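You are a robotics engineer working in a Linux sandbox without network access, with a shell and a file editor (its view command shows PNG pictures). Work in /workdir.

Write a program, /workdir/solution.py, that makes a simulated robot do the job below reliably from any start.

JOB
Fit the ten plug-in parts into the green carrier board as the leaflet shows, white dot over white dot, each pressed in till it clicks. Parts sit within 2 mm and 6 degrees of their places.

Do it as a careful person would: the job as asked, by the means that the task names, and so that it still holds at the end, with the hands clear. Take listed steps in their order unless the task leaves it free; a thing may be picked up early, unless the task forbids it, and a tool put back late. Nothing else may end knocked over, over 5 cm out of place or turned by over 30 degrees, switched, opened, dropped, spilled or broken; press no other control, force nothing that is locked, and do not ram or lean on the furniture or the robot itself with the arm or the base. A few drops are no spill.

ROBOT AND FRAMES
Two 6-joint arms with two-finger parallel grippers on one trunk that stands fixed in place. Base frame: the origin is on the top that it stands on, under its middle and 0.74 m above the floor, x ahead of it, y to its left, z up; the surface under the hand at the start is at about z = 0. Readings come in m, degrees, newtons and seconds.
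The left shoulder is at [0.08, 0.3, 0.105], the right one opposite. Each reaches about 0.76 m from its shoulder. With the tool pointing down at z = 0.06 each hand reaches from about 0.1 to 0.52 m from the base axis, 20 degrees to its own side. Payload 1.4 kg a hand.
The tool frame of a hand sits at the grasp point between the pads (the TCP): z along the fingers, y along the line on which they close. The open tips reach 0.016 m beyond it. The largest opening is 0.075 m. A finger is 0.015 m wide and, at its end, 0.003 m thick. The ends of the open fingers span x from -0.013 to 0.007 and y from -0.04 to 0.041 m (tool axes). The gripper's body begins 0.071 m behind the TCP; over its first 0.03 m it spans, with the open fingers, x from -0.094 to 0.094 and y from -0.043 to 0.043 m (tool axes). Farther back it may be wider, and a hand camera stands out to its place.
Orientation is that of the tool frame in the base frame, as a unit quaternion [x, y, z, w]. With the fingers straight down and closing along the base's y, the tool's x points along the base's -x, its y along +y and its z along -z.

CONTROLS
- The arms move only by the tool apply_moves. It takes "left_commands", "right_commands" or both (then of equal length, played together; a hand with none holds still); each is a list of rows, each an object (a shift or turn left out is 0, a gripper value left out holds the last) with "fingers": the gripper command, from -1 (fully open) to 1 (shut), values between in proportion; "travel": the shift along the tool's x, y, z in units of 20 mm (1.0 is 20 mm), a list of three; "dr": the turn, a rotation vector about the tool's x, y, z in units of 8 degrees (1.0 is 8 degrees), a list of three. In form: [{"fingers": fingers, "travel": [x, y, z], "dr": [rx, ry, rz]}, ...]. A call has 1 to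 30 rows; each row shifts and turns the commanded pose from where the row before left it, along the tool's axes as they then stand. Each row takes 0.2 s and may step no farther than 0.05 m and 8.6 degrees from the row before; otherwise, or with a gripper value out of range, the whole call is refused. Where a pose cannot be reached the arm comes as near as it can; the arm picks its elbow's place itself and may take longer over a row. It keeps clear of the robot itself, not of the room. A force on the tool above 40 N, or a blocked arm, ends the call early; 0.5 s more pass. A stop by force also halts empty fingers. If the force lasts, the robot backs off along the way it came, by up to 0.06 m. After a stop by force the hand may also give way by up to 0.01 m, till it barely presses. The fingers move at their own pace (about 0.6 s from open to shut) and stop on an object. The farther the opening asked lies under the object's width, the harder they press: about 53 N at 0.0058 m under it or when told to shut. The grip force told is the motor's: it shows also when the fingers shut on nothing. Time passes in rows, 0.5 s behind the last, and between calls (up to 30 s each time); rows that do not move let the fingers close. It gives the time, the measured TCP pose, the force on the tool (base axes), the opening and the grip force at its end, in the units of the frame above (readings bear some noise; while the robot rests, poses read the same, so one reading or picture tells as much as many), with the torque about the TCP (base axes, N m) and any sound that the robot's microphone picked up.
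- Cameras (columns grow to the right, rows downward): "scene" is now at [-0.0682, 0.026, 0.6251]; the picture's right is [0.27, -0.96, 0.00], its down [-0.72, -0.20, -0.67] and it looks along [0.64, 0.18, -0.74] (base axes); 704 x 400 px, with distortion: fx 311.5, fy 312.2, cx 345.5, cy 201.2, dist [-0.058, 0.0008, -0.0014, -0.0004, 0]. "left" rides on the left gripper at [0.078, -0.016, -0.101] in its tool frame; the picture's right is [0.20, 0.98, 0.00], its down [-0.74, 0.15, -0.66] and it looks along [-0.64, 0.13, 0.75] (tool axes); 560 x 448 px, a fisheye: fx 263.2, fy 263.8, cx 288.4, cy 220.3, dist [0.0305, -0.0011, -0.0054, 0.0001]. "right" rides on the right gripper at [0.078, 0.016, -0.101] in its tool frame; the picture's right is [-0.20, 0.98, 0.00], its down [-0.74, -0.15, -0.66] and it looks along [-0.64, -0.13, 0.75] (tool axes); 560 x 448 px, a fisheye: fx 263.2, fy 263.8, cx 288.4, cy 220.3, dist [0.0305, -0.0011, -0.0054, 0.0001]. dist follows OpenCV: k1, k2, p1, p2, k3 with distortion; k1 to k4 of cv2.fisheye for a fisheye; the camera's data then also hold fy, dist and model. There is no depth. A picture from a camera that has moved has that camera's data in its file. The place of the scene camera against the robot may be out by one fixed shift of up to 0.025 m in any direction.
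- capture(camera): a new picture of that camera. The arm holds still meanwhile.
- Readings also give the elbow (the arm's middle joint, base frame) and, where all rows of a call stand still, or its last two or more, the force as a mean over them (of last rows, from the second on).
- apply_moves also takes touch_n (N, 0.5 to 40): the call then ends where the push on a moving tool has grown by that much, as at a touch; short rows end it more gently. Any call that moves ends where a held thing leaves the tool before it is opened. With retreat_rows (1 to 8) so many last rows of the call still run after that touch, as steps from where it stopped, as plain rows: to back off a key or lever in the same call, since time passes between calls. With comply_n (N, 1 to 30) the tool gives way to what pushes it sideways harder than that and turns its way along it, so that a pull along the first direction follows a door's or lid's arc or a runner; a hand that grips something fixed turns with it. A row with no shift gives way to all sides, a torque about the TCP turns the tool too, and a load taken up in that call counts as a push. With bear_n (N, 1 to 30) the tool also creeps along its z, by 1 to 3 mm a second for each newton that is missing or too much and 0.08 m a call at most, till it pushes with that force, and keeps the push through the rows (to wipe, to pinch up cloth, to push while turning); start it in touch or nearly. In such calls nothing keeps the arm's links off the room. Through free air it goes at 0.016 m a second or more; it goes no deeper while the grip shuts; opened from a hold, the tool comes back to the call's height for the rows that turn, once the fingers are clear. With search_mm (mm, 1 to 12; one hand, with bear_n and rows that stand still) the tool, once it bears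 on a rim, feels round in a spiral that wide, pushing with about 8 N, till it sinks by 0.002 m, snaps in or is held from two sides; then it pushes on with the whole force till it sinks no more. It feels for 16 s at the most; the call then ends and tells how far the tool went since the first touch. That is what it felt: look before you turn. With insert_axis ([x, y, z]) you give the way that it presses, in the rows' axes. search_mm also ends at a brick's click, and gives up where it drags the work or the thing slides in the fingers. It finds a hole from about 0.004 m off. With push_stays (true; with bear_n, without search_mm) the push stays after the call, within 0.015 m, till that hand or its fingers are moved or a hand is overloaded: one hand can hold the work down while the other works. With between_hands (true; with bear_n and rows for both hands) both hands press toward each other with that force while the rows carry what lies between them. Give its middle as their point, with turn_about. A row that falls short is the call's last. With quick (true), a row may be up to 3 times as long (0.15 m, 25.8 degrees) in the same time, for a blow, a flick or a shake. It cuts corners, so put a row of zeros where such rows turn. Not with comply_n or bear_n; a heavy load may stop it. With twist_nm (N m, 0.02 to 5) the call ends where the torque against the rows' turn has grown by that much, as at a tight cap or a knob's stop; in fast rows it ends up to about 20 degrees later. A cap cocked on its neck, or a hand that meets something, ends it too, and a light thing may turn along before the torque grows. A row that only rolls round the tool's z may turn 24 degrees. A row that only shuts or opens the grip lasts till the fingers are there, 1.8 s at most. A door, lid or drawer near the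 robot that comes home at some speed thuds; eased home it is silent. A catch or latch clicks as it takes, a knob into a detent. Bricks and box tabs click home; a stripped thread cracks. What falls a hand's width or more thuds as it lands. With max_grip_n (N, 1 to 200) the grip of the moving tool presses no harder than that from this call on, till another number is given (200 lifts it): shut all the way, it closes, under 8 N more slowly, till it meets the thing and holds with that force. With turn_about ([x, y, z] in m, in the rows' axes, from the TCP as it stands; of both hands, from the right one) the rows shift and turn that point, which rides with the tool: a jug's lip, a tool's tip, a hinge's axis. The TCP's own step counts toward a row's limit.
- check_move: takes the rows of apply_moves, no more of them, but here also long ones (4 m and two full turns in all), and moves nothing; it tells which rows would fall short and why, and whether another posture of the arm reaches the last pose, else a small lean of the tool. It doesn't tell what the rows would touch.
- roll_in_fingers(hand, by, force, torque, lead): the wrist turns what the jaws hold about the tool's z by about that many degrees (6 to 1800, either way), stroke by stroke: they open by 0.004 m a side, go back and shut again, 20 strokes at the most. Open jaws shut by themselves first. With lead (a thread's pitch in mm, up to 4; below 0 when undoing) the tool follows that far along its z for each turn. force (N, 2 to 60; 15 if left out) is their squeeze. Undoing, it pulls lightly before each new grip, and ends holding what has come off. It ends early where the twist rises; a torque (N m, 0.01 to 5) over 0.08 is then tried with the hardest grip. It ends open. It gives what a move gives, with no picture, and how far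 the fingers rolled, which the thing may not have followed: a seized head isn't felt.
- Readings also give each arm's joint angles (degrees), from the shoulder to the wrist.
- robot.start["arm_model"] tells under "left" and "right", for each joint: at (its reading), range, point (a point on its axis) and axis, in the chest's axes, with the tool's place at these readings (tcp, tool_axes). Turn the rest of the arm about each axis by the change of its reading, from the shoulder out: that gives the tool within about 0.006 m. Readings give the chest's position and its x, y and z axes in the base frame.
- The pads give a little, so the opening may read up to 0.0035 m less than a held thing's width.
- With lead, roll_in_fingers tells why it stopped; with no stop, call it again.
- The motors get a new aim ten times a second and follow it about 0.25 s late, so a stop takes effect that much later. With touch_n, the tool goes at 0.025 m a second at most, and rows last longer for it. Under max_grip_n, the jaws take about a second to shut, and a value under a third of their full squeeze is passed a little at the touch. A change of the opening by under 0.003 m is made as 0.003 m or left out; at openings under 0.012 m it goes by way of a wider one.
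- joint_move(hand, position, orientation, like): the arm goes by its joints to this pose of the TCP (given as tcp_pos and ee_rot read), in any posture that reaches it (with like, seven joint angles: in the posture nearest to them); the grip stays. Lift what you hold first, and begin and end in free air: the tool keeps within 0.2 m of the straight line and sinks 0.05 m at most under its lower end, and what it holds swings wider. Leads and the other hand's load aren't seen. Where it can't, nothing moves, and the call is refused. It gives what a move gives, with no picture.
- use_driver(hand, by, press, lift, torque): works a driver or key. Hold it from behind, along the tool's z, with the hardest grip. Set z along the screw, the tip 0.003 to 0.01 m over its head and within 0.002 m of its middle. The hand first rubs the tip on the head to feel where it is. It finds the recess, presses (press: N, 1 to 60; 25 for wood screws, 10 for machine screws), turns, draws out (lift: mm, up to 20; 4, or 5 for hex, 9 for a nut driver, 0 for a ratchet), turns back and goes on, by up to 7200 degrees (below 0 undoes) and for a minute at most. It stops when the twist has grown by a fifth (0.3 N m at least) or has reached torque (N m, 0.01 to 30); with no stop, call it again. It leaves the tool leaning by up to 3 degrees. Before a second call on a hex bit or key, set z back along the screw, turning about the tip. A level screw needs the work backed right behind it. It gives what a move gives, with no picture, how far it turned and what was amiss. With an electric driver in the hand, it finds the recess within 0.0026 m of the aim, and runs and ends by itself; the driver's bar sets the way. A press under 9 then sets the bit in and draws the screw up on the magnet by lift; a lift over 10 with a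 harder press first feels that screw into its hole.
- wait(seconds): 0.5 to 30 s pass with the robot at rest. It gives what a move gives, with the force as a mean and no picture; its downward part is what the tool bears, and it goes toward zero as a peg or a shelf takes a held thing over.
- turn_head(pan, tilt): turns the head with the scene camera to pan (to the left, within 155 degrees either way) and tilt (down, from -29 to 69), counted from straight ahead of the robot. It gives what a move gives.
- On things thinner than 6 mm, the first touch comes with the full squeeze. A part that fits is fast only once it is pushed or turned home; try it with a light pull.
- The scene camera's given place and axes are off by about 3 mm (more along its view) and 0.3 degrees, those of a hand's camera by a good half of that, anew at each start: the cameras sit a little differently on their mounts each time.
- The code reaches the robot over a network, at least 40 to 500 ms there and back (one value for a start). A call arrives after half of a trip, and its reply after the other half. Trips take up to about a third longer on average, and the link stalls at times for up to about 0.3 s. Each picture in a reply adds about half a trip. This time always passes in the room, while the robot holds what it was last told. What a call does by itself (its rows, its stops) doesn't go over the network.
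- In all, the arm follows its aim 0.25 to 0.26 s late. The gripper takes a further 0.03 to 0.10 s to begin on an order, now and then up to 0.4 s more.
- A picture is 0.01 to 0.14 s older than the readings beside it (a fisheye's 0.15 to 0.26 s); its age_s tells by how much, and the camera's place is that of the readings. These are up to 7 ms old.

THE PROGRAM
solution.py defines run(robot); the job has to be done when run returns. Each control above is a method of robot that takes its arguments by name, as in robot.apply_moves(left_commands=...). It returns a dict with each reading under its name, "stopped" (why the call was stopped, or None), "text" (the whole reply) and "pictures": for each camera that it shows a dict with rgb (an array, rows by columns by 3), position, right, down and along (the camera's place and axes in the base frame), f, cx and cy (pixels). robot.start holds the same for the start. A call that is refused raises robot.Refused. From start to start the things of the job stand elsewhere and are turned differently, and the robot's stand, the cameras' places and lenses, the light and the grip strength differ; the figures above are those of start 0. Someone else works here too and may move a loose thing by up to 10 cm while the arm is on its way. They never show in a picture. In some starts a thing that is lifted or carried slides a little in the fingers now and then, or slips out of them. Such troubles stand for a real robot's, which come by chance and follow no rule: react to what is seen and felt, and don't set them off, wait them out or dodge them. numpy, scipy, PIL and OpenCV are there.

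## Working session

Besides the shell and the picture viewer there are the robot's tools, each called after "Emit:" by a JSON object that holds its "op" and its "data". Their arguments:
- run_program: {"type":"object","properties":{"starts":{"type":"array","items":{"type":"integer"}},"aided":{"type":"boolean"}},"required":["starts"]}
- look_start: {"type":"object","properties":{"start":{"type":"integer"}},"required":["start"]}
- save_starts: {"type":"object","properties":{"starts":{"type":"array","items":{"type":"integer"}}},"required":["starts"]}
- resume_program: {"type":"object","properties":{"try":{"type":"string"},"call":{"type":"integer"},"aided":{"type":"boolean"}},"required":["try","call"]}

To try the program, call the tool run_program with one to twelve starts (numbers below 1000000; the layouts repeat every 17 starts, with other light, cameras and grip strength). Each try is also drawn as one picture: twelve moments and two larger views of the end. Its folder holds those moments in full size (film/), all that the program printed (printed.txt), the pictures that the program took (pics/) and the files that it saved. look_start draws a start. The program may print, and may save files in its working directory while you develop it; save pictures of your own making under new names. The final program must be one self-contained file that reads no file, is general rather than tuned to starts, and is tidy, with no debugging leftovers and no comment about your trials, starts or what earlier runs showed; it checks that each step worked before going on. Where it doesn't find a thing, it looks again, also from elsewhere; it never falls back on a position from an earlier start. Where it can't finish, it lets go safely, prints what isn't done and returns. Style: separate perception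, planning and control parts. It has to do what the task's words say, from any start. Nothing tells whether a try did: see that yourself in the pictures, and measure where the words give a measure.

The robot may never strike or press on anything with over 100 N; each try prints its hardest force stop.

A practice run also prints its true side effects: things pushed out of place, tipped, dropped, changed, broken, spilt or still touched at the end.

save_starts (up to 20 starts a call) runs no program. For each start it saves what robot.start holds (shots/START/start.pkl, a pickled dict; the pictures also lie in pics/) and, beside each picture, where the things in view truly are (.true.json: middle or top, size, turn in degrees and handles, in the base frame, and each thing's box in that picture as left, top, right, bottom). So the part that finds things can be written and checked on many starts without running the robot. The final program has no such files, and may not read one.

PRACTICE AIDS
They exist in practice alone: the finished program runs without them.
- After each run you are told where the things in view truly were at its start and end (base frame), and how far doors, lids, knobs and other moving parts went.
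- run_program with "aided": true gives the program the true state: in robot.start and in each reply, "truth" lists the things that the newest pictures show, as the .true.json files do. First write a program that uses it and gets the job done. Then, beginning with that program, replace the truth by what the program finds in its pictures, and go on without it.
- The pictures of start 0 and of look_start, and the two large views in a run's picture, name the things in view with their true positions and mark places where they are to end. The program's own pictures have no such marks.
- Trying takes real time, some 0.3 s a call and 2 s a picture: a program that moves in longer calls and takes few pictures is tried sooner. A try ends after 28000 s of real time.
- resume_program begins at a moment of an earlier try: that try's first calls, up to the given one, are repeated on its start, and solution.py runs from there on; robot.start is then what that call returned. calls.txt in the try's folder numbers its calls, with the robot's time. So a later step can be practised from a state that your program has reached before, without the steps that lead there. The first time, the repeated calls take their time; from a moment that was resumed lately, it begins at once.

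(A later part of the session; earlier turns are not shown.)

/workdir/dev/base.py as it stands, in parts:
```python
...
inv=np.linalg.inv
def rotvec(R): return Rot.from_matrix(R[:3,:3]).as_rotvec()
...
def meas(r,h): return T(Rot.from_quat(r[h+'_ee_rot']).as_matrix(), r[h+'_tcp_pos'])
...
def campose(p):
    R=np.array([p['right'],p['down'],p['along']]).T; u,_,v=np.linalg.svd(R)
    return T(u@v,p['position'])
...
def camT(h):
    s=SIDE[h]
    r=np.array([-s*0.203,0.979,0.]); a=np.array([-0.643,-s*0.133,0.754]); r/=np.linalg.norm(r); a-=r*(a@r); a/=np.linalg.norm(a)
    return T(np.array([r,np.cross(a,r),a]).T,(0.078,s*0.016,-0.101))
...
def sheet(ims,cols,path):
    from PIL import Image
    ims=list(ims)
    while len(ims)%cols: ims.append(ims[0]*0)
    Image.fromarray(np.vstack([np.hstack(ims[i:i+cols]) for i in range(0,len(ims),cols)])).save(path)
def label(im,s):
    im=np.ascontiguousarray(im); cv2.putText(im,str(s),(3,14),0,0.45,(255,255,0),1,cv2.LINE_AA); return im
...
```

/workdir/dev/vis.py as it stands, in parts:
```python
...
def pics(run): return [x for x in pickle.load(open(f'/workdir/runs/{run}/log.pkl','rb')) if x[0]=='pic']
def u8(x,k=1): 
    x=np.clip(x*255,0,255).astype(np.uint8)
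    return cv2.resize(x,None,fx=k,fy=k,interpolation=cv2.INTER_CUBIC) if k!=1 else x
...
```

```bash
cd /workdir; cat dev/vis.py dev/boardfit.py dev/partfit.py dev/cal.py dev/pr.py; cat solution.py
```

```text
import os; os.environ.setdefault("OPENBLAS_NUM_THREADS","1")
import sys, itertools, pickle, time, json
import numpy as np, cv2
from scipy import sparse
from scipy.spatial import ConvexHull
from scipy.spatial.transform import Rotation
sys.path.insert(0,'/workdir/dev')
from base import sheet,label,zoom,fk,ik,joints,meas,campose,SIDE
np.set_printoptions(precision=3, suppress=True, linewidth=170)
FISHEYE_EDGE=np.radians(59); LENS_BLUR=1.0; PIXELS_PER_SAMPLE=12
MATERIALS={k:(v,tuple(0.7*x for x in v)) for k,v in dict(
 green=(0.16,0.55,0.3),grey=(0.6,0.7,0.95),white=(1.15,1.3,1.6),lining=(0.5,0.55,0.65),dark=(0.15,0.17,0.2),black=(0.2,0.23,0.3),
 red=(0.85,0.22,0.28),blue=(0.25,0.5,1.3),purple=(0.6,0.25,1.1),yellow=(1.1,1.0,0.15),orange=(1.2,0.65,0.2),teal=(0.15,0.85,1.0),
 metal=(0.9,1.0,1.25),copper=(0.7,0.35,0.15),finger=(0.25,0.28,0.35),table=(1,1,1)).items()}
for f in ('a_geometry','b_solids','b_things','c_render'): exec(open(f'/workdir/src/{f}.py').read())
def pics(run): return [x for x in pickle.load(open(f'/workdir/runs/{run}/log.pkl','rb')) if x[0]=='pic']
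def u8(x,k=1): 
    x=np.clip(x*255,0,255).astype(np.uint8)
    return cv2.resize(x,None,fx=k,fy=k,interpolation=cv2.INTER_CUBIC) if k!=1 else x
def refine(build,P,free,views,iters=3,step=0.2,sg=0.6,fine=3,prior=2.0,extra=None,poseprior=None):
    """views: list of [pic,pose,usable]; optimises model parameters, poses marginalised"""
    P=dict(P); P00=dict(P)
    for it in range(iters):
        n=len(free); HH=np.zeros((n,n)); gg=np.zeros(n); model=build(P); store=[]; tot=[]
        alts=[(build({**P,k:P[k]+step}),build({**P,k:P[k]-step})) for k in free]
        for v in views:
            pic,pose,usable=v[:3]; others=list(v[3]) if len(v)>3 else []
            win=pic.window(carry(pose,model.outline),8); us=usable[win[1]:win[3],win[0]:win[2]]
            d=Drawing(pic,[(model,pose)]+others,win,fine); col=d.seen_colours(us,d.expected*np.float32((0.6,0.5,0.37)),1)
            bp=lambda dd: band_pass(dd.paint(col,LENS_BLUR),us,sg)
            S=bp(d); r=band_pass(pic.rgb[d.pixels],us,sg)-S; ok=~grow(~us,2)
            J=[(bp(Drawing(pic,[(a,pose)]+others,win,fine))-bp(Drawing(pic,[(b,pose)]+others,win,fine)))[ok].ravel()/(2*step) for a,b in alts]
            sc=np.r_[[2e-4]*3,[2e-4/norm(model.high[:2])*1.5]*3]
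            J+=[(bp(Drawing(pic,[(model,nudge(pose,e))]+others,win,fine))-bp(Drawing(pic,[(model,nudge(pose,-e))]+others,win,fine)))[ok].ravel()/2 for e in np.diag(sc)]
            J=np.array(J); r=r[ok]; s2=(r**2).sum(1); w=np.repeat(1/(1+s2/0.004),3); r=r.ravel(); tot.append(np.sqrt(s2.mean()))
            H=((J*w)@J.T).astype(float)/0.0005/12; g=((J*w)@r).astype(float)/0.0005/12
            Hp=inv(H[n:,n:]+1e-3*np.eye(6)); HH+=H[:n,:n]-H[:n,n:]@Hp@H[n:,:n]; gg+=g[:n]-H[:n,n:]@Hp@g[n:]
            store.append((Hp,g[n:],H[n:,:n],sc))
        HH+=np.eye(n)/prior**2; gg-=np.array([P[k]-P00[k] for k in free])/prior**2
        dx=np.linalg.solve(HH,gg); sd=np.sqrt(np.diag(inv(HH)))
        dx=np.clip(dx,-1.5,1.5)
        for k,x in zip(free,dx): P[k]+=float(x)
        for v,(Hp,g,Hx,sc) in zip(views,store): v[1]=nudge(v[1],Hp@(g-Hx@dx)*sc)
        print('iter',it,'rms',round(float(np.mean(tot)),4),'max step',round(abs(dx).max(),2),flush=True)
    print(', '.join(f'{k}={P[k]:.2f}'+(f'(±{s:.1f})' if s>0.12 else '') for k,s in zip(free,sd)))
    return P
def compare(pic,items,usable,margin=8,k=2,size=None,gain=1.3):
    model,pose=items[0]; win=pic.window(carry(pose,model.outline),margin); d=Drawing(pic,items,win,3); us=usable[d.pixels]
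    col=d.seen_colours(us,d.expected*np.float32((0.6,0.5,0.37)),1); S=d.paint(col,LENS_BLUR); I=pic.rgb[d.pixels]
    out=[u8(x[::-1,::-1],k) for x in (I*gain,S*gain,(0.5+2*(I-S))*us[...,None])]
    if size:
        f=size/max(out[0].shape[:2]); out=[cv2.resize(o,None,fx=f,fy=f,interpolation=cv2.INTER_CUBIC) for o in out]
        out=[np.pad(o[:size,:size],((0,size-min(size,o.shape[0])),(0,size-min(size,o.shape[1])),(0,0))) for o in out]
    return out
from vis import *
P0=dict(zb=20.,hs=6.,wall=1.5,sw=4.8,PW=200.,PH=140.,zp=4.,GW=228.,GH=166.,dotr=2.4,rowa=43.,rowb=-1.,rowc=-44.,padx=9.,pady=10.)
MOD=dict(d0=(28,24,'red',-70,'rowa'),d1=(28,24,'red',-25,'rowa'),d2=(28,24,'red',20,'rowa'),reg=(34,22,'blue',68,'rowa'),
 cpu=(56,26,'black',-57,'rowb'),sen=(22,18,'purple',8,'rowb'),rad=(38,20,'yellow',63,'rowb'))
for k,(L,W,c,u,r) in MOD.items():
    P0[k+'_u']=u; t=k if k[0]!='d' else 'd'
    P0.update({t+'_sx':L/2-3,t+'_l1':W-1.,t+'_l2':W-7.,t+'_o2':3.,t+'_dx':L/2-3,t+'_dy':-W/2+1.})
P0.update(rel_u=-57.,rel_a=21.,rel_b=14.,rel_pa=30.,rel_pb=25.,fus_u=0.,fus_a=21.,fus_b=9.,fus_pa=30.,fus_pb=18.,buz_u=57.,buz_r=9.3,buz_p=27.,hs2=6.,wall2=1.5)
P0.update(pad=8.5,line=0.5,ty=4.,th=3.2,d_tw=24.,reg_tw=31.,cpu_tw=31.,sen_tw=21.,rad_tw=16.,rel_tw=16.,fus_tw=13.,buz_tw=20.,pt=2.)
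def board(P):
    m=Model(); zb=P['zb']; w=P['wall']
    m.add('plate','grey',(0,0),(P['GW'],P['GH']),(-zb,P['zp']-zb))
    m.add('pcb','green',(0,0),(P['PW'],P['PH']),(-P['pt'],0))
    def patch(k,c,at,size):
        m.add('line','white',at,np.add(size,2*P['line']),(0,0.03)); m.add(k,c,at,size,(0,0.06))
        t=k if k[0]!='d' else 'd'
        m.add('text','metal',(at[0],at[1]-size[1]/2-P['ty']),(P[t+'_tw'],P['th']),(0,0.03))
    for k,(L,W,c,u,r) in MOD.items():
        t=k if k[0]!='d' else 'd'; u=P[k+'_u']; v=P[r]
        patch(k,c,(u,v),(L+P['pad'],W+P['pad']))
        m.add(k+'dot','white',(u+P[t+'_dx'],v+P[t+'_dy']),P['dotr'],(0,0.1))
        for at,l in (((u-P[t+'_sx'],v),P[t+'_l1']),((u+P[t+'_sx'],v+P[t+'_o2']),P[t+'_l2'])):
            n=k+str(l)
            m.add(n,'white',at,(P['sw']+2*w,l+2*w),(0,P['hs'])); m.hollow(n,'lining','dark',at,(P['sw'],l),0.5)
    w=P['wall2']
    for k,c in (('rel','orange'),('fus','teal')):
        at=(P[k+'_u'],P['rowc'])
        patch(k,c,at,(P[k+'_pa'],P[k+'_pb']))
        m.add(k,'white',at,(P[k+'_a']+2*w,P[k+'_b']+2*w),(0,P['hs2'])); m.hollow(k,'lining',c,at,(P[k+'_a'],P[k+'_b']),0.1)
    at=(P['buz_u'],P['rowc'])
    patch('buz','black',at,(P['buz_p'],)*2); m.add('buz','white',at,P['buz_r']+w,(0,P['hs2'])); m.hollow('buz','lining','black',at,P['buz_r'],0.1)
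    return m.done()
def gripmask(h,L):
    ims=np.array([x[2]['rgb'] for x in L if x[1]==h]).astype(np.float32).mean(-1)
    m=np.percentile(ims,75,axis=0)<88
    n,lab,st,_=cv2.connectedComponentsWithStats(m.astype(np.uint8))
    return grow(np.isin(lab,[i for i in range(1,n) if st[i,4]>3000]),4)
def fit(pic,model,pose,usable,sigmas,gain=(0.6,0.5,0.37),show=False):
    for sg in sigmas:
        win=pic.window(carry(pose,model.outline),10)
        d=Drawing(pic,[(model,pose)],win,1 if sg>1.2 else 2); us=usable[d.pixels]
        col=d.expected*np.float32(gain)
        if sg<2.5: col=d.seen_colours(us,col,3)
        m=Match(d,0,pose,col,us,sg)
        for it in range(12):
            H,g=m.normal_equations(pose); s=np.linalg.solve(H+np.diag([1e4]*3+[1e2]*3),g); pose=nudge(pose,s)
            if norm(s[:3])<2e-5: break
    return pose,m.agreement(pose),d,col,m
if __name__=='__main__':
    L=pics('005_start6'); G={h:gripmask(h,L) for h in ('left','right')}
    model=board(P0); B=frame(rot_z(-np.pi/2),(0.333,-0.016,0.02))
    out={}; ims=[]
    for n,x in enumerate(L):
        if x[4]!='board': continue
        pic=Picture(x[2]); us=pic.valid&~G[x[1]]; t=time.time()
        best=None
        for dx,dy in [(0,0),(0.012,0),(-0.012,0),(0,0.012),(0,-0.012),(-0.02,0.01),(0.01,0.02)]:
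            r=fit(pic,model,inv(pic.given)@shift(dx,dy,0)@B,us,[10,6,4,2.5])
            if best is None or r[1]>best[1]: best=r
            if r[1]>0.75: break
        pose,a,d,col,m=fit(pic,model,best[0],us,[1.5,1,0.6])
        W=pic.given@pose
        print(n,round(best[1],2),round(a,2),W[:3,3],deg(rotvec(W@inv(B))),round(time.time()-t,2),flush=True)
        out[n]=(pose,a)
    pickle.dump((out,G),open('/workdir/dev/bposes.pkl','wb'))
from vis import *
from boardfit import gripmask
GAIN=np.float32((0.6,0.5,0.37))
def module(kind,P):
    L,W=MODULES[kind]; m=Model(); z=P['hh']; top=z+P['pt']; col={'driver':'red','regulator':'navy','processor':'black','sensor':'purple','radio':'yellow'}[kind]
    m.add('long','black',(-P['hx'],0),(P['hw'],P['l1']),(0,z)); m.add('short','black',(P['hx'],P['o2']),(P['hw'],P['l2']),(0,z))
    m.add('pcb',col,(0,0),(P['L'],P['W']),(z,top)); m.add('dot','white',(P['dx'],P['dy']),P['dr'],(top,top+0.15))
    blk=lambda n,mat,z0=top: m.add(n,mat,(P[n+'x'],P[n+'y']),(P[n+'a'],P[n+'b']),(z0,top+P[n+'h']))
    cyl=lambda n,mat: m.add(n,mat,(P[n+'x'],P[n+'y']),P[n+'r'],(top,top+P[n+'h']))
    if kind=='driver':
        blk('A','metal')
        for i in range(5): m.add('fin','metal',(P['Ax']+(i-2)*(P['Aa']-P['ft'])/4,P['Ay']),(P['ft'],P['Ab']),(top+P['Ah'],top+P['fh']))
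    if kind=='regulator': blk('A','black'); cyl('B','metal'); cyl('C','metal')
    if kind=='processor': blk('A','metal'); blk('B','metal'); blk('C','black')
    if kind=='sensor':
        blk('A','white'); t=top+P['Ah']
        m.add('arrow','dark',(P['Ax'],P['Ay']-1.8),(2.,6),(t,t+0.1)); m.add_hull('arrow','dark',[(P['Ax']+x,P['Ay']+y,zz) for x,y in ((-3.3,0.5),(3.3,0.5),(0,5.5)) for zz in (t,t+0.1)])
    if kind=='radio': blk('A','metal'); cyl('B','copper')
    return m.done()
def plug(kind,P):
    m=Model()
    if kind=='buzzer':
        m.add('body','black',(0,0),P['r'],(0,P['H'])); m.add('hole','metal',(0,0),P['r2'],(P['H'],P['H']+0.1))
    else:
        a,b=('black','orange') if kind=='relay' else ('teal','teal')
        m.add('plug',a,(0,0),(P['a'],P['b']),(0,P['hh'])); m.add('body',b,(0,0),(P['L'],P['W']),(P['hh'],P['H']))
    return m.done()
def p0(kind):
    if kind=='relay': return dict(a=19.6,b=13.6,hh=7,L=24,W=18,H=25)
    if kind=='fuse': return dict(a=19.6,b=8.6,hh=7,L=22,W=10,H=20)
    if kind=='buzzer': return dict(r=9,H=17,r2=1.8)
    L,W=MODULES[kind]
    P=dict(L=L,W=W,hh=7.,pt=1.6,hx=L/2-2.5,hw=4.7,l1=W-0.4,l2=W-6.4,o2=3,dx=L/2-3,dy=-W/2+3,dr=2.5)
    P.update({'driver':dict(Ax=0,Ay=1.5,Aa=15,Ab=15,Ah=3,ft=1.3,fh=12),
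     'regulator':dict(Ax=-5,Ay=1.5,Aa=11,Ab=11,Ah=7,Bx=6,By=4.5,Br=3.7,Bh=11,Cx=6,Cy=-4.5,Cr=3.7,Ch=11),
     'processor':dict(Ax=-2,Ay=1,Aa=24,Ab=19,Ah=3,Bx=18,By=-8,Ba=8,Bb=8,Bh=5,Cx=17,Cy=5,Ca=7,Cb=7,Ch=1.2),
     'sensor':dict(Ax=0,Ay=0.5,Aa=10,Ab=14,Ah=9),
     'radio':dict(Ax=-4,Ay=0,Aa=15,Ab=15,Ah=3,Bx=10,By=2,Br=3,Bh=11)}[kind])
    return P
def build(kind,P): return (module if kind in MODULES else plug)(kind,P)
NAMES={'motor driver module':'driver','regulator module':'regulator','processor module':'processor','motion sensor module':'sensor','radio module':'radio','power relay':'relay','fuse cartridge':'fuse','round buzzer':'buzzer'}
def rest(kind,yaw,x,y):
    if kind in('relay','fuse'):
        H,W=(25,18) if kind=='relay' else (20,10)
        return frame(rot_z(yaw)@rot_x(np.pi/2),(x,y,W/2000))@shift(0,0,-H/2000)
    return frame(rot_z(yaw),(x,y,0))
def refit(pic,model,pose,usable,sigmas,gain,prior=None):
    p0=pose; Hp=np.diag([1e4]*3+[1e1]*3) if prior is None else prior
    for sg in sigmas:
        win=pic.window(carry(pose,model.outline),12)
        if min(win[2]-win[0],win[3]-win[1])<20: return pose,0
        d=Drawing(pic,[(model,pose)],win,2); us=usable[d.pixels]
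        col=d.expected*np.float32(gain)
        if sg<2: col=d.seen_colours(us,col,3)
        m=Match(d,0,pose,col,us,sg)
        if m.count<20: return pose,0
        for it in range(10):
            H,g=m.normal_equations(pose); s=np.linalg.solve(H+Hp,g-Hp@twist_between(p0,pose)); pose=nudge(pose,s)
            if norm(s[:3])<2e-5: break
    return pose,m.agreement(pose)
def find(pic,us,kind,model,xy,yaws,reach=45):
    best=[]; Ci=inv(pic.given)
    for yaw in yaws:
        pose=Ci@rest(kind,yaw,*xy); win=pic.window(carry(pose,model.outline),5)
        if min(win[2]-win[0],win[3]-win[1])<20: continue
        d=Drawing(pic,[(model,pose)],win,1); big=pic.window(carry(pose,model.outline),reach)
        I=pic.rgb[big[1]:big[3],big[0]:big[2]]; gain=np.median(I[us[big[1]:big[3],big[0]:big[2]]],0)
        S=d.paint(d.expected*gain,1.2); sc=cv2.matchTemplate(I,S,cv2.TM_CCOEFF_NORMED); _,v,_,loc=cv2.minMaxLoc(sc)
        du=np.array(loc)+big[:2]-np.array(win[:2]); c=carry(pose,(model.low+model.high)/2); cw=carry(pic.given,c)
        ray=pic.given[:3,:3]@pic.rays(pic.project(c)+du); o=pic.given[:3,3]; p=o+ray*(cw[2]-o[2])/ray[2]
        best.append((v,Ci@shift(*(p-cw))@pic.given@pose,gain))
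    best.sort(key=lambda b:-b[0]); out=[]
    for v,pose,gain in best[:3]:
        out.append(refit(pic,model,pose,us,[3,2,1.2,0.7],gain,np.diag([1/0.01**2]*3+[1/0.06**2]*3)))
    return max(out,key=lambda o:o[1]) if out else (None,0)
if __name__=='__main__':
    data={}
    for run,st in (('005_start6',6),('006_start4',4)):
        L=pics(run); G={h:gripmask(h,L) for h in SIDE}; th=json.load(open(f'/workdir/shots/{st}/pics/000_scene.true.json'))['things']
        for n,x in enumerate(L):
            if not isinstance(x[4],tuple) or x[4][0]=='fingers': continue
            kind=NAMES[x[4][1]]; t=min((t for t in x[5] if t['name']==x[4][1]),key=lambda t:norm(np.subtract(t['centre'],th[x[4][0]]['centre'])))
            pic=Picture(x[2]); us=pic.valid&~G[x[1]]; model=build(kind,p0(kind))
            pose,a=find(pic,us,kind,model,t['centre'][:2],rad(t['yaw']+np.arange(0,360,180 if kind!='buzzer' else 360)))
            if pose is None: continue
            W=pic.given@pose
            data.setdefault(kind,[]).append((run,n,x[1],pose,a,round(deg(wrap(heading(W)-rad(t['yaw']))))))
    for k,v in data.items(): print(k,[(x[1],round(x[4],2),x[5]) for x in v])
    pickle.dump(data,open('pposes.pkl','wb'))
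from vis import *
import base
from scipy.optimize import least_squares
res=pickle.load(open('bposes2.pkl','rb'))
res.pop(60,None)
def chain(h,q):
    s=SIDE[h]; F=[frame(rot_z(s*q[0]),(0.06,-0.3*s,0.105))]
    F.append(F[-1]@frame(rot_y(q[1]),(0.02,0,0))); F.append(F[-1]@frame(rot_y(q[2]),(0,0,0.264))); F.append(F[-1]@frame(rot_y(q[3]),(-0.06,0,0.245)))
    F.append(F[-1]@frame(rot_x(s*(q[4]-np.pi/2)),(0,0,0.074))); F.append(F[-1]@frame(rot_z(s*q[5])))
    ax=[s*F[0][:3,2],F[1][:3,1],F[2][:3,1],F[3][:3,1],s*F[4][:3,0],s*F[5][:3,2]]
    return F,ax
MASS=[(1,1.47,(0,0,0.13)),(2,0.98,(-0.054,0,0.12)),(3,0.47,(0,0,0.06)),(4,0.4,(0,0,0.01)),(5,0.7,(0.005,0,0.07))]
def grav(h,q):
    F,ax=chain(h,q); tau=np.zeros(6)
    for l,m,c in MASS:
        p=carry(F[l],c)
        for j in range(l+1): tau[j]+=np.cross(p-F[j][:3,3],[0,0,-9.81*m])@ax[j]
    return tau
D=[]
for n,(h,pose,H,given,r) in res.items():
    q=joints(r,h); cam=inv(meas(r,h))@given
    D.append([n,h,pose,given,q,cam])
cams={h:np.mean([d[5] for d in D if d[1]==h],0) for h in SIDE}
for h in SIDE:
    u,_,v=np.linalg.svd(cams[h][:3,:3]); cams[h][:3,:3]=u@v
for d in D:
    d[4]=ik(d[1],d[3]@inv(cams[d[1]])); d[5]=grav(d[1],d[4])
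def resid(x,mode,show=False):
    B=frame(rot_z(x[2]-np.pi/2),(x[0],x[1],x[3])); out=[]
    for n,h,pose,given,q,tau in D:
        k=5+(0 if h=='left' else 30); o,c,b,mt,e=x[k:k+30].reshape(5,6)
        dq=o+(c*tau if 'c' in mode else 0)+(b*np.tanh(tau/0.05) if 'b' in mode else 0)
        C=fk(h,q+dq)@nudge(cams[h],mt)
        if 'e' in mode: C=nudge(shift(0.06,-0.3*SIDE[h],0),e)@shift(-0.06,0.3*SIDE[h],0)@C
        p=pose.copy(); p[:3,3]*=1+x[4]
        t=twist_between(C,B@inv(p)); t=np.r_[C[:3,:3]@t[:3]*1000,C[:3,:3]@deg(t[3:])]
        if show: print(n,h,deg(q).round(0),tau.round(2),t.round(2))
        out.append(t*np.r_[[1/0.5]*3,[1/0.2]*3])
    pr=np.r_[[0]*5,np.tile(np.r_[[1/0.1]*6,[1/0.1]*6,[1/0.05]*6,[1/0.0015]*3,[1/0.003]*3,[1/0.01]*6],2)]
    return np.r_[np.ravel(out),x*pr]
for mode in ('','c','cb','ce','cbe'):
    x=np.zeros(65); x[:4]=0.315,-0.016,0,0.02
    s=least_squares(resid,x,args=(mode,),loss='soft_l1'); r=s.fun[:len(D)*6].reshape(-1,6)
    print(mode,'rms mm',r[:,:3].std(0)*0.5,'deg',r[:,3:].std(0)*0.2,s.x[:5]*[1000,1000,57.3,1000,100])
    if mode in('c','cb'):
        for k in (5,35):
            o,c,b,mt,e=s.x[k:k+30].reshape(5,6); print(deg(o),deg(c),deg(b),mt[:3]*1000,deg(mt[3:]))
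    if mode=='cb': resid(s.x,mode,True)
from partfit import *
cv2.setNumThreads(1)
import os
RUNS=eval(os.environ.get('RUNS',"(('005_start6',6),('006_start4',4))"))
def views_of(kind,P):
    V=[]
    for run,st in RUNS:
        L=pics(run); G={h:gripmask(h,L) for h in SIDE}; th=json.load(open(f'/workdir/shots/{st}/pics/000_scene.true.json'))['things']
        for n,x in enumerate(L):
            if not isinstance(x[4],tuple) or x[4][0]=='fingers' or NAMES[x[4][1]]!=kind: continue
            t=min((t for t in x[5] if t['name']==x[4][1]),key=lambda t:norm(np.subtract(t['centre'],th[x[4][0]]['centre'])))
            pic=Picture(x[2]); us=pic.valid&~G[x[1]]
            pose,a=find(pic,us,kind,build(kind,P),t['centre'][:2],[rad(t['yaw'])],60)
            if a>0.55: V.append([pic,pose,us])
    return V
for kind in sys.argv[1:]:
    f=f'P_{kind}.pkl'; P={**p0(kind),**(pickle.load(open(f,'rb')) if os.path.exists(f) else {})}
    free=[k for k in P if k not in (('L',) if kind!='buzzer' else ('r',))]
    print('=====',kind)
    for rep in range(2):
        V=views_of(kind,P)[:16]; print(len(V))
        P=refine(lambda P:build(kind,P),P,free,V,4,step=0.25,fine=3,prior=1.5)
    pickle.dump(P,open(f,'wb'))
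    sheet(sum([list(c) for c in zip(*[compare(v[0],[(build(kind,P),v[1])],v[2],k=1,size=200)[:2] for v in (V*8)[:8]])],[]),8,f'/workdir/pics/m_{kind}.png')
import sys; sys.path.insert(0,'/workdir/dev')
from base import *
def run(robot):
    log=[]
    A={h:Arm(robot,h,log) for h in SIDE}
    home={h:T(ori(0,0),(0.33,-0.36*SIDE[h],0.11)) for h in SIDE}
    for h in SIDE: A[h].jmove(home[h])
    things=robot.start['truth']
    def visit(a,M,tag):
        up=lambda X:T(X[:3,:3],(X[0,3],X[1,3],max(X[2,3],0.085)))
        if margin(ik(a.h,M))<3 or margin(ik(a.h,up(M)))<2 or basedist(a.h,M)<0.13 or M[0,3]>0.47: return False
        P=line(a.cmd,up(a.cmd))+jline(a.h,up(a.cmd),up(M))[1:]+line(up(M),M)[1:]
        if min(p[2,3] for p in P)<0.04: return False
        a.play(P); time.sleep(0.2); a.pic(tag=tag); return True
    for h in SIDE:
        a=A[h]
        for i,t in enumerate(things):
            if t['name'][:3] not in ('reg','rad','mot','pro'): continue
            if t['name'].startswith('motor'): continue
            for yaw in range(-150,181,40):
                for pitch,z,ahead in [(32,0.05,-0.02),(0,0.05,-0.05)][:(1 if (yaw+150)%120 else 2)]:
                    if abs(t['centre'][1]+0.3*SIDE[h])<0.42:
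                        visit(a,view_pose(h,t['centre'],yaw,pitch,z,ahead),(i,t['name']))
        visit(a,home[h],'home')
    # the grippers, each seen by the other
    a,b=A['left'],A['right']
    for w in (-1,-0.5,0,0.5,1):
        for x in (a,b):
            x.play([x.cmd]*7,fingers=w); x.pic(tag=('fingers',w))
    b.play([b.cmd]*5,fingers=-1)
    a.play([a.cmd]*5,fingers=0)
    b.jmove(T(ori(70,70),(0.30,-0.07,0.17)))
    for yaw in (-40,-130,40):
        a.jmove(T(ori(yaw,0),(0.31,0.09,0.10))); b.pic(tag='gripper'); a.pic(cam='scene',tag='gripper')
    pickle.dump(log, open('log.pkl','wb'))
```

View /workdir/start0/pics/000_scene.png

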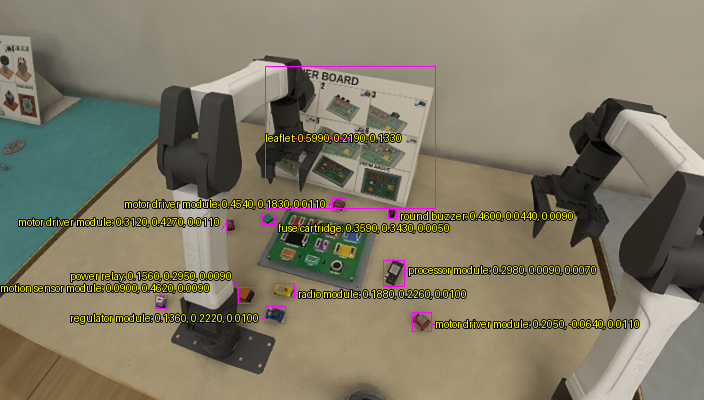

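View /workdir/start0/pics/000_left.png

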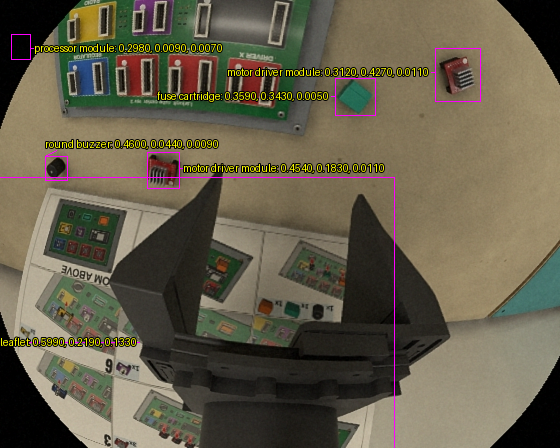

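```bash
cd /workdir/dev; cat > t1.py <<'E'
from vis import *
L=pics('006_start4')
ims=[]
for n in (32,36,40,33,37,41):
    x=L[n]; print(n,x[1],x[4],x[3][x[1]+'_width'])
    im=np.clip((x[2]['rgb']/255.)**0.6*1.2,0,1)
    ims.append(u8(im[150:448,80:480].astype(np.float32),1.5))
sheet(ims,3,'../pics/f.png')
ims=[]
for n in (42,44,46):
    x=L[n]; ims.append(u8(np.clip((x[2]['rgb']/255.)**0.6*1.2,0,1).astype(np.float32)[::-1,::-1]))
sheet(ims,3,'../pics/g.png')
E
python t1.py
```

```text
32 left ('fingers', -1) 0.0751
36 left ('fingers', 0) 0.038
40 left ('fingers', 1) 0.0
33 right ('fingers', -1) 0.0751
37 right ('fingers', 0) 0.038
41 right ('fingers', 1) 0.0
```

View /workdir/pics/f.png

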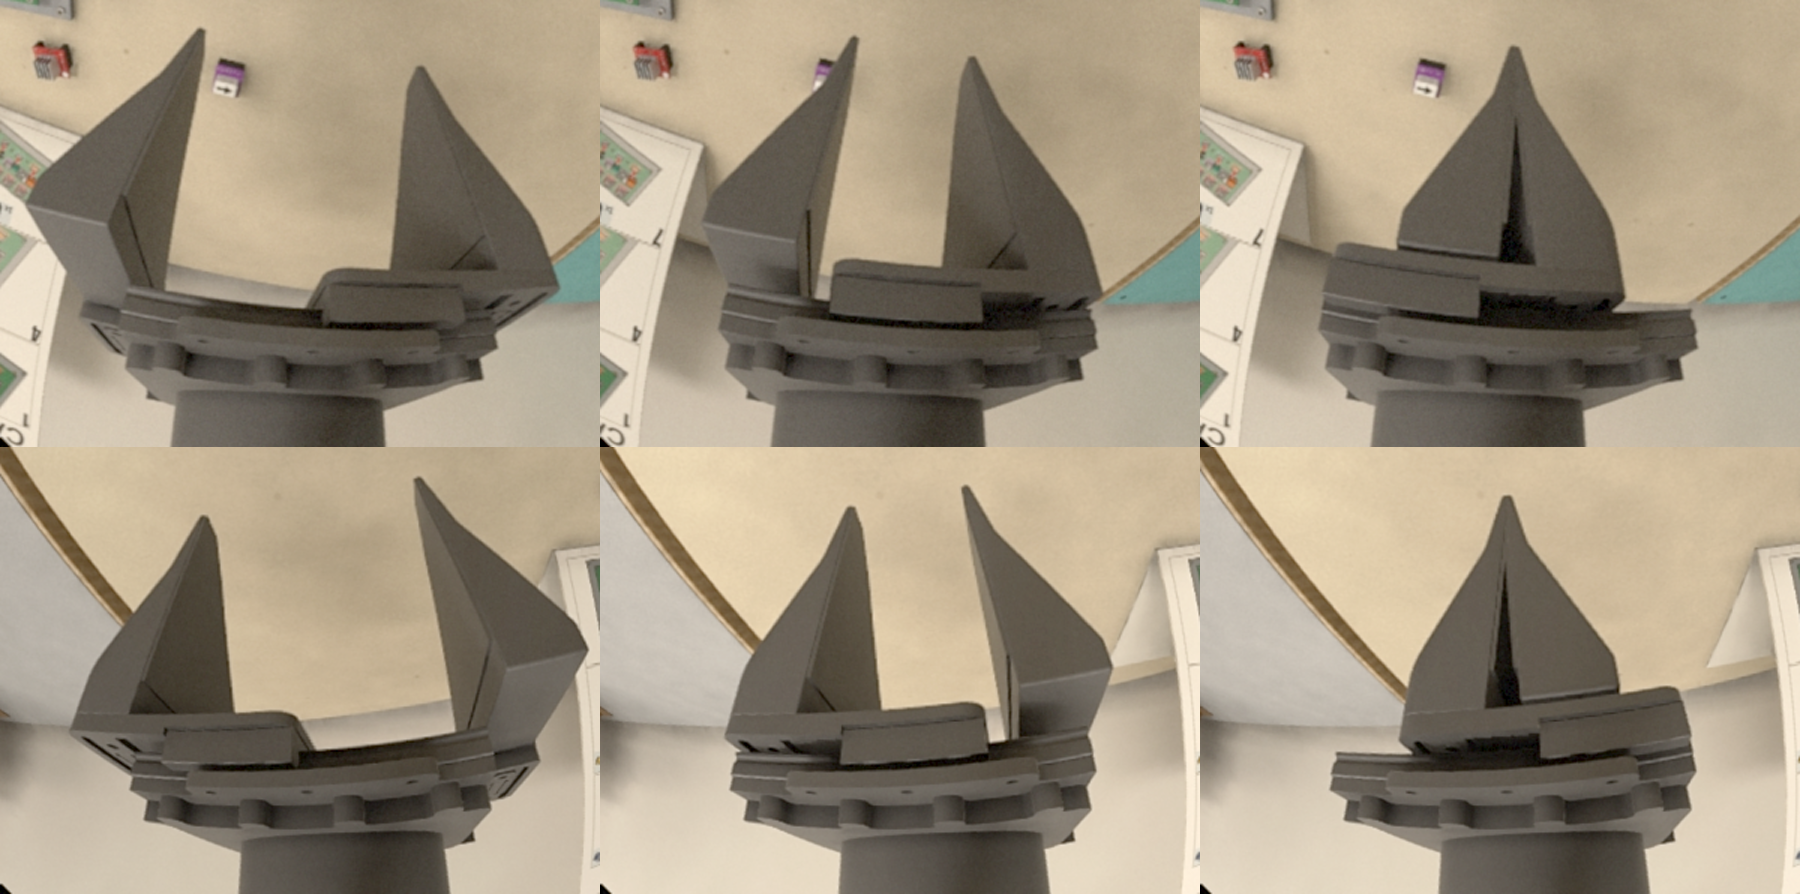

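View /workdir/pics/g.png

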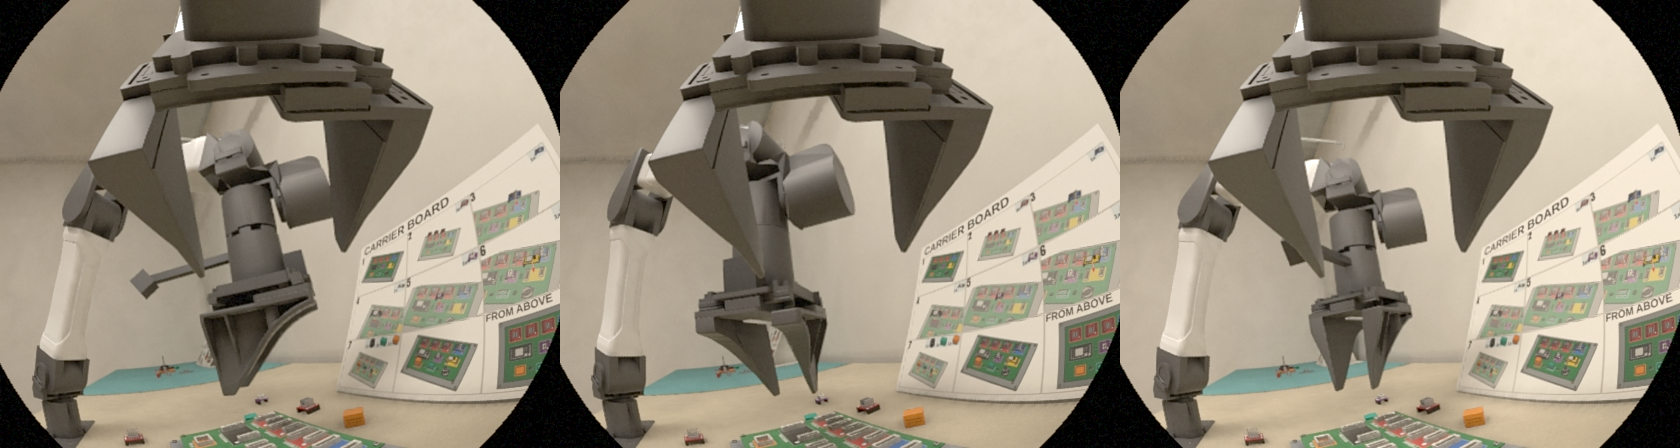

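```bash
cd /workdir/dev; cat > t2.py <<'E'
from vis import *
import base
ims=[]
for h in ('left','right'):
  for st in range(17):
    s=pickle.load(open(f'../shots/{st}/start.pkl','rb')); p=s['pictures'][h]
    c=inv(meas(s,h))@campose(p)
    print(h,st,(c[:3,3]*1000).round(1),deg(rotvec(inv(base.camT(h))@c)).round(2),s[h+'_width'])
    im=np.clip((p['rgb']/255.)**0.6*1.2,0,1).astype(np.float32)
    if st<8: ims.append(label(u8(im[160:230,185:385] if h=='left' else im[160:230,195:395],2),st))
sheet(ims,4,'../pics/f.png')
E
python t2.py
```

```text
left 0 [  77.4  -15.7 -100.4] [-0.12 -0.09  0.04] 0.075
left 1 [  77.5  -16.9 -100.8] [-0.09 -0.03  0.04] 0.075
left 2 [  78.3  -15.2 -100.5] [-0.13 -0.07  0.01] 0.0751
left 3 [  77.2  -16.4 -100.5] [-0.06 -0.05  0.09] 0.0752
left 4 [  77.6  -16.8 -100.9] [-0.02 -0.04 -0.02] 0.0751
left 5 [  77.4  -16.5 -100.6] [-0.09 -0.15  0.1 ] 0.0749
left 6 [  78.3  -16.5 -100.4] [ 0.05 -0.   -0.16] 0.075
left 7 [  77.4  -15.5 -100.7] [0.03 0.02 0.03] 0.0749
left 8 [  76.9  -16.  -100.8] [ 0.04  0.04 -0.02] 0.075
left 9 [  78.1  -15.  -100.7] [-0.11 -0.   -0.02] 0.075
left 10 [  77.8  -16.2 -100.4] [-0.13 -0.17 -0.02] 0.075
left 11 [  77.   -16.2 -100.9] [0.1  0.05 0.19] 0.0751
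left 12 [  77.   -15.6 -100.7] [-0.02  0.04 -0.08] 0.0751
left 13 [  77.   -16.4 -100.6] [0.11 0.05 0.1 ] 0.075
left 14 [  77.6  -15.5 -101. ] [ 0.08 -0.03 -0.07] 0.0749
left 15 [  78.1  -15.3 -100.4] [ 0.01  0.01 -0.01] 0.0751
left 16 [  78.4  -16.  -101.1] [ 0.04 -0.08  0.03] 0.075
right 0 [  78.    16.3 -102. ] [0.03 0.04 0.01] 0.075
right 1 [  77.2   16.5 -102.3] [-0.1  -0.03 -0.08] 0.075
right 2 [  78.6   15.6 -102.2] [-0.12  0.1   0.02] 0.0751
right 3 [  78.    16.7 -102.6] [ 0.08 -0.02  0.09] 0.0752
right 4 [  77.1   16.2 -102.6] [ 0.07  0.02 -0.04] 0.0751
right 5 [  77.4   16.2 -102.2] [ 0.01 -0.    0.02] 0.0749
right 6 [  77.5   15.7 -102.3] [-0.03 -0.02 -0.18] 0.075
right 7 [  78.1   16.2 -102.2] [ 0.11  0.02 -0.08] 0.0749
right 8 [  77.8   16.2 -101.9] [ 0.11  0.1  -0.17] 0.075
right 9 [  78.1   15.8 -102.3] [-0.    0.06  0.12] 0.075
right 10 [  77.5   16.1 -102.1] [-0.12 -0.01  0.07] 0.075
right 11 [  77.9   16.2 -102.2] [0.05 0.   0.07] 0.0751
right 12 [  78.4   16.4 -102.4] [-0.06  0.05 -0.19] 0.0751
right 13 [  77.8   17.2 -102.5] [ 0.08 -0.01  0.02] 0.075
right 14 [  78.2   16.  -102.1] [0.   0.08 0.01] 0.0749
right 15 [  78.    15.4 -102.4] [-0.04  0.01 -0.05] 0.0751
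right 16 [  77.6   15.4 -101.9] [0.08 0.09 0.01] 0.075
```

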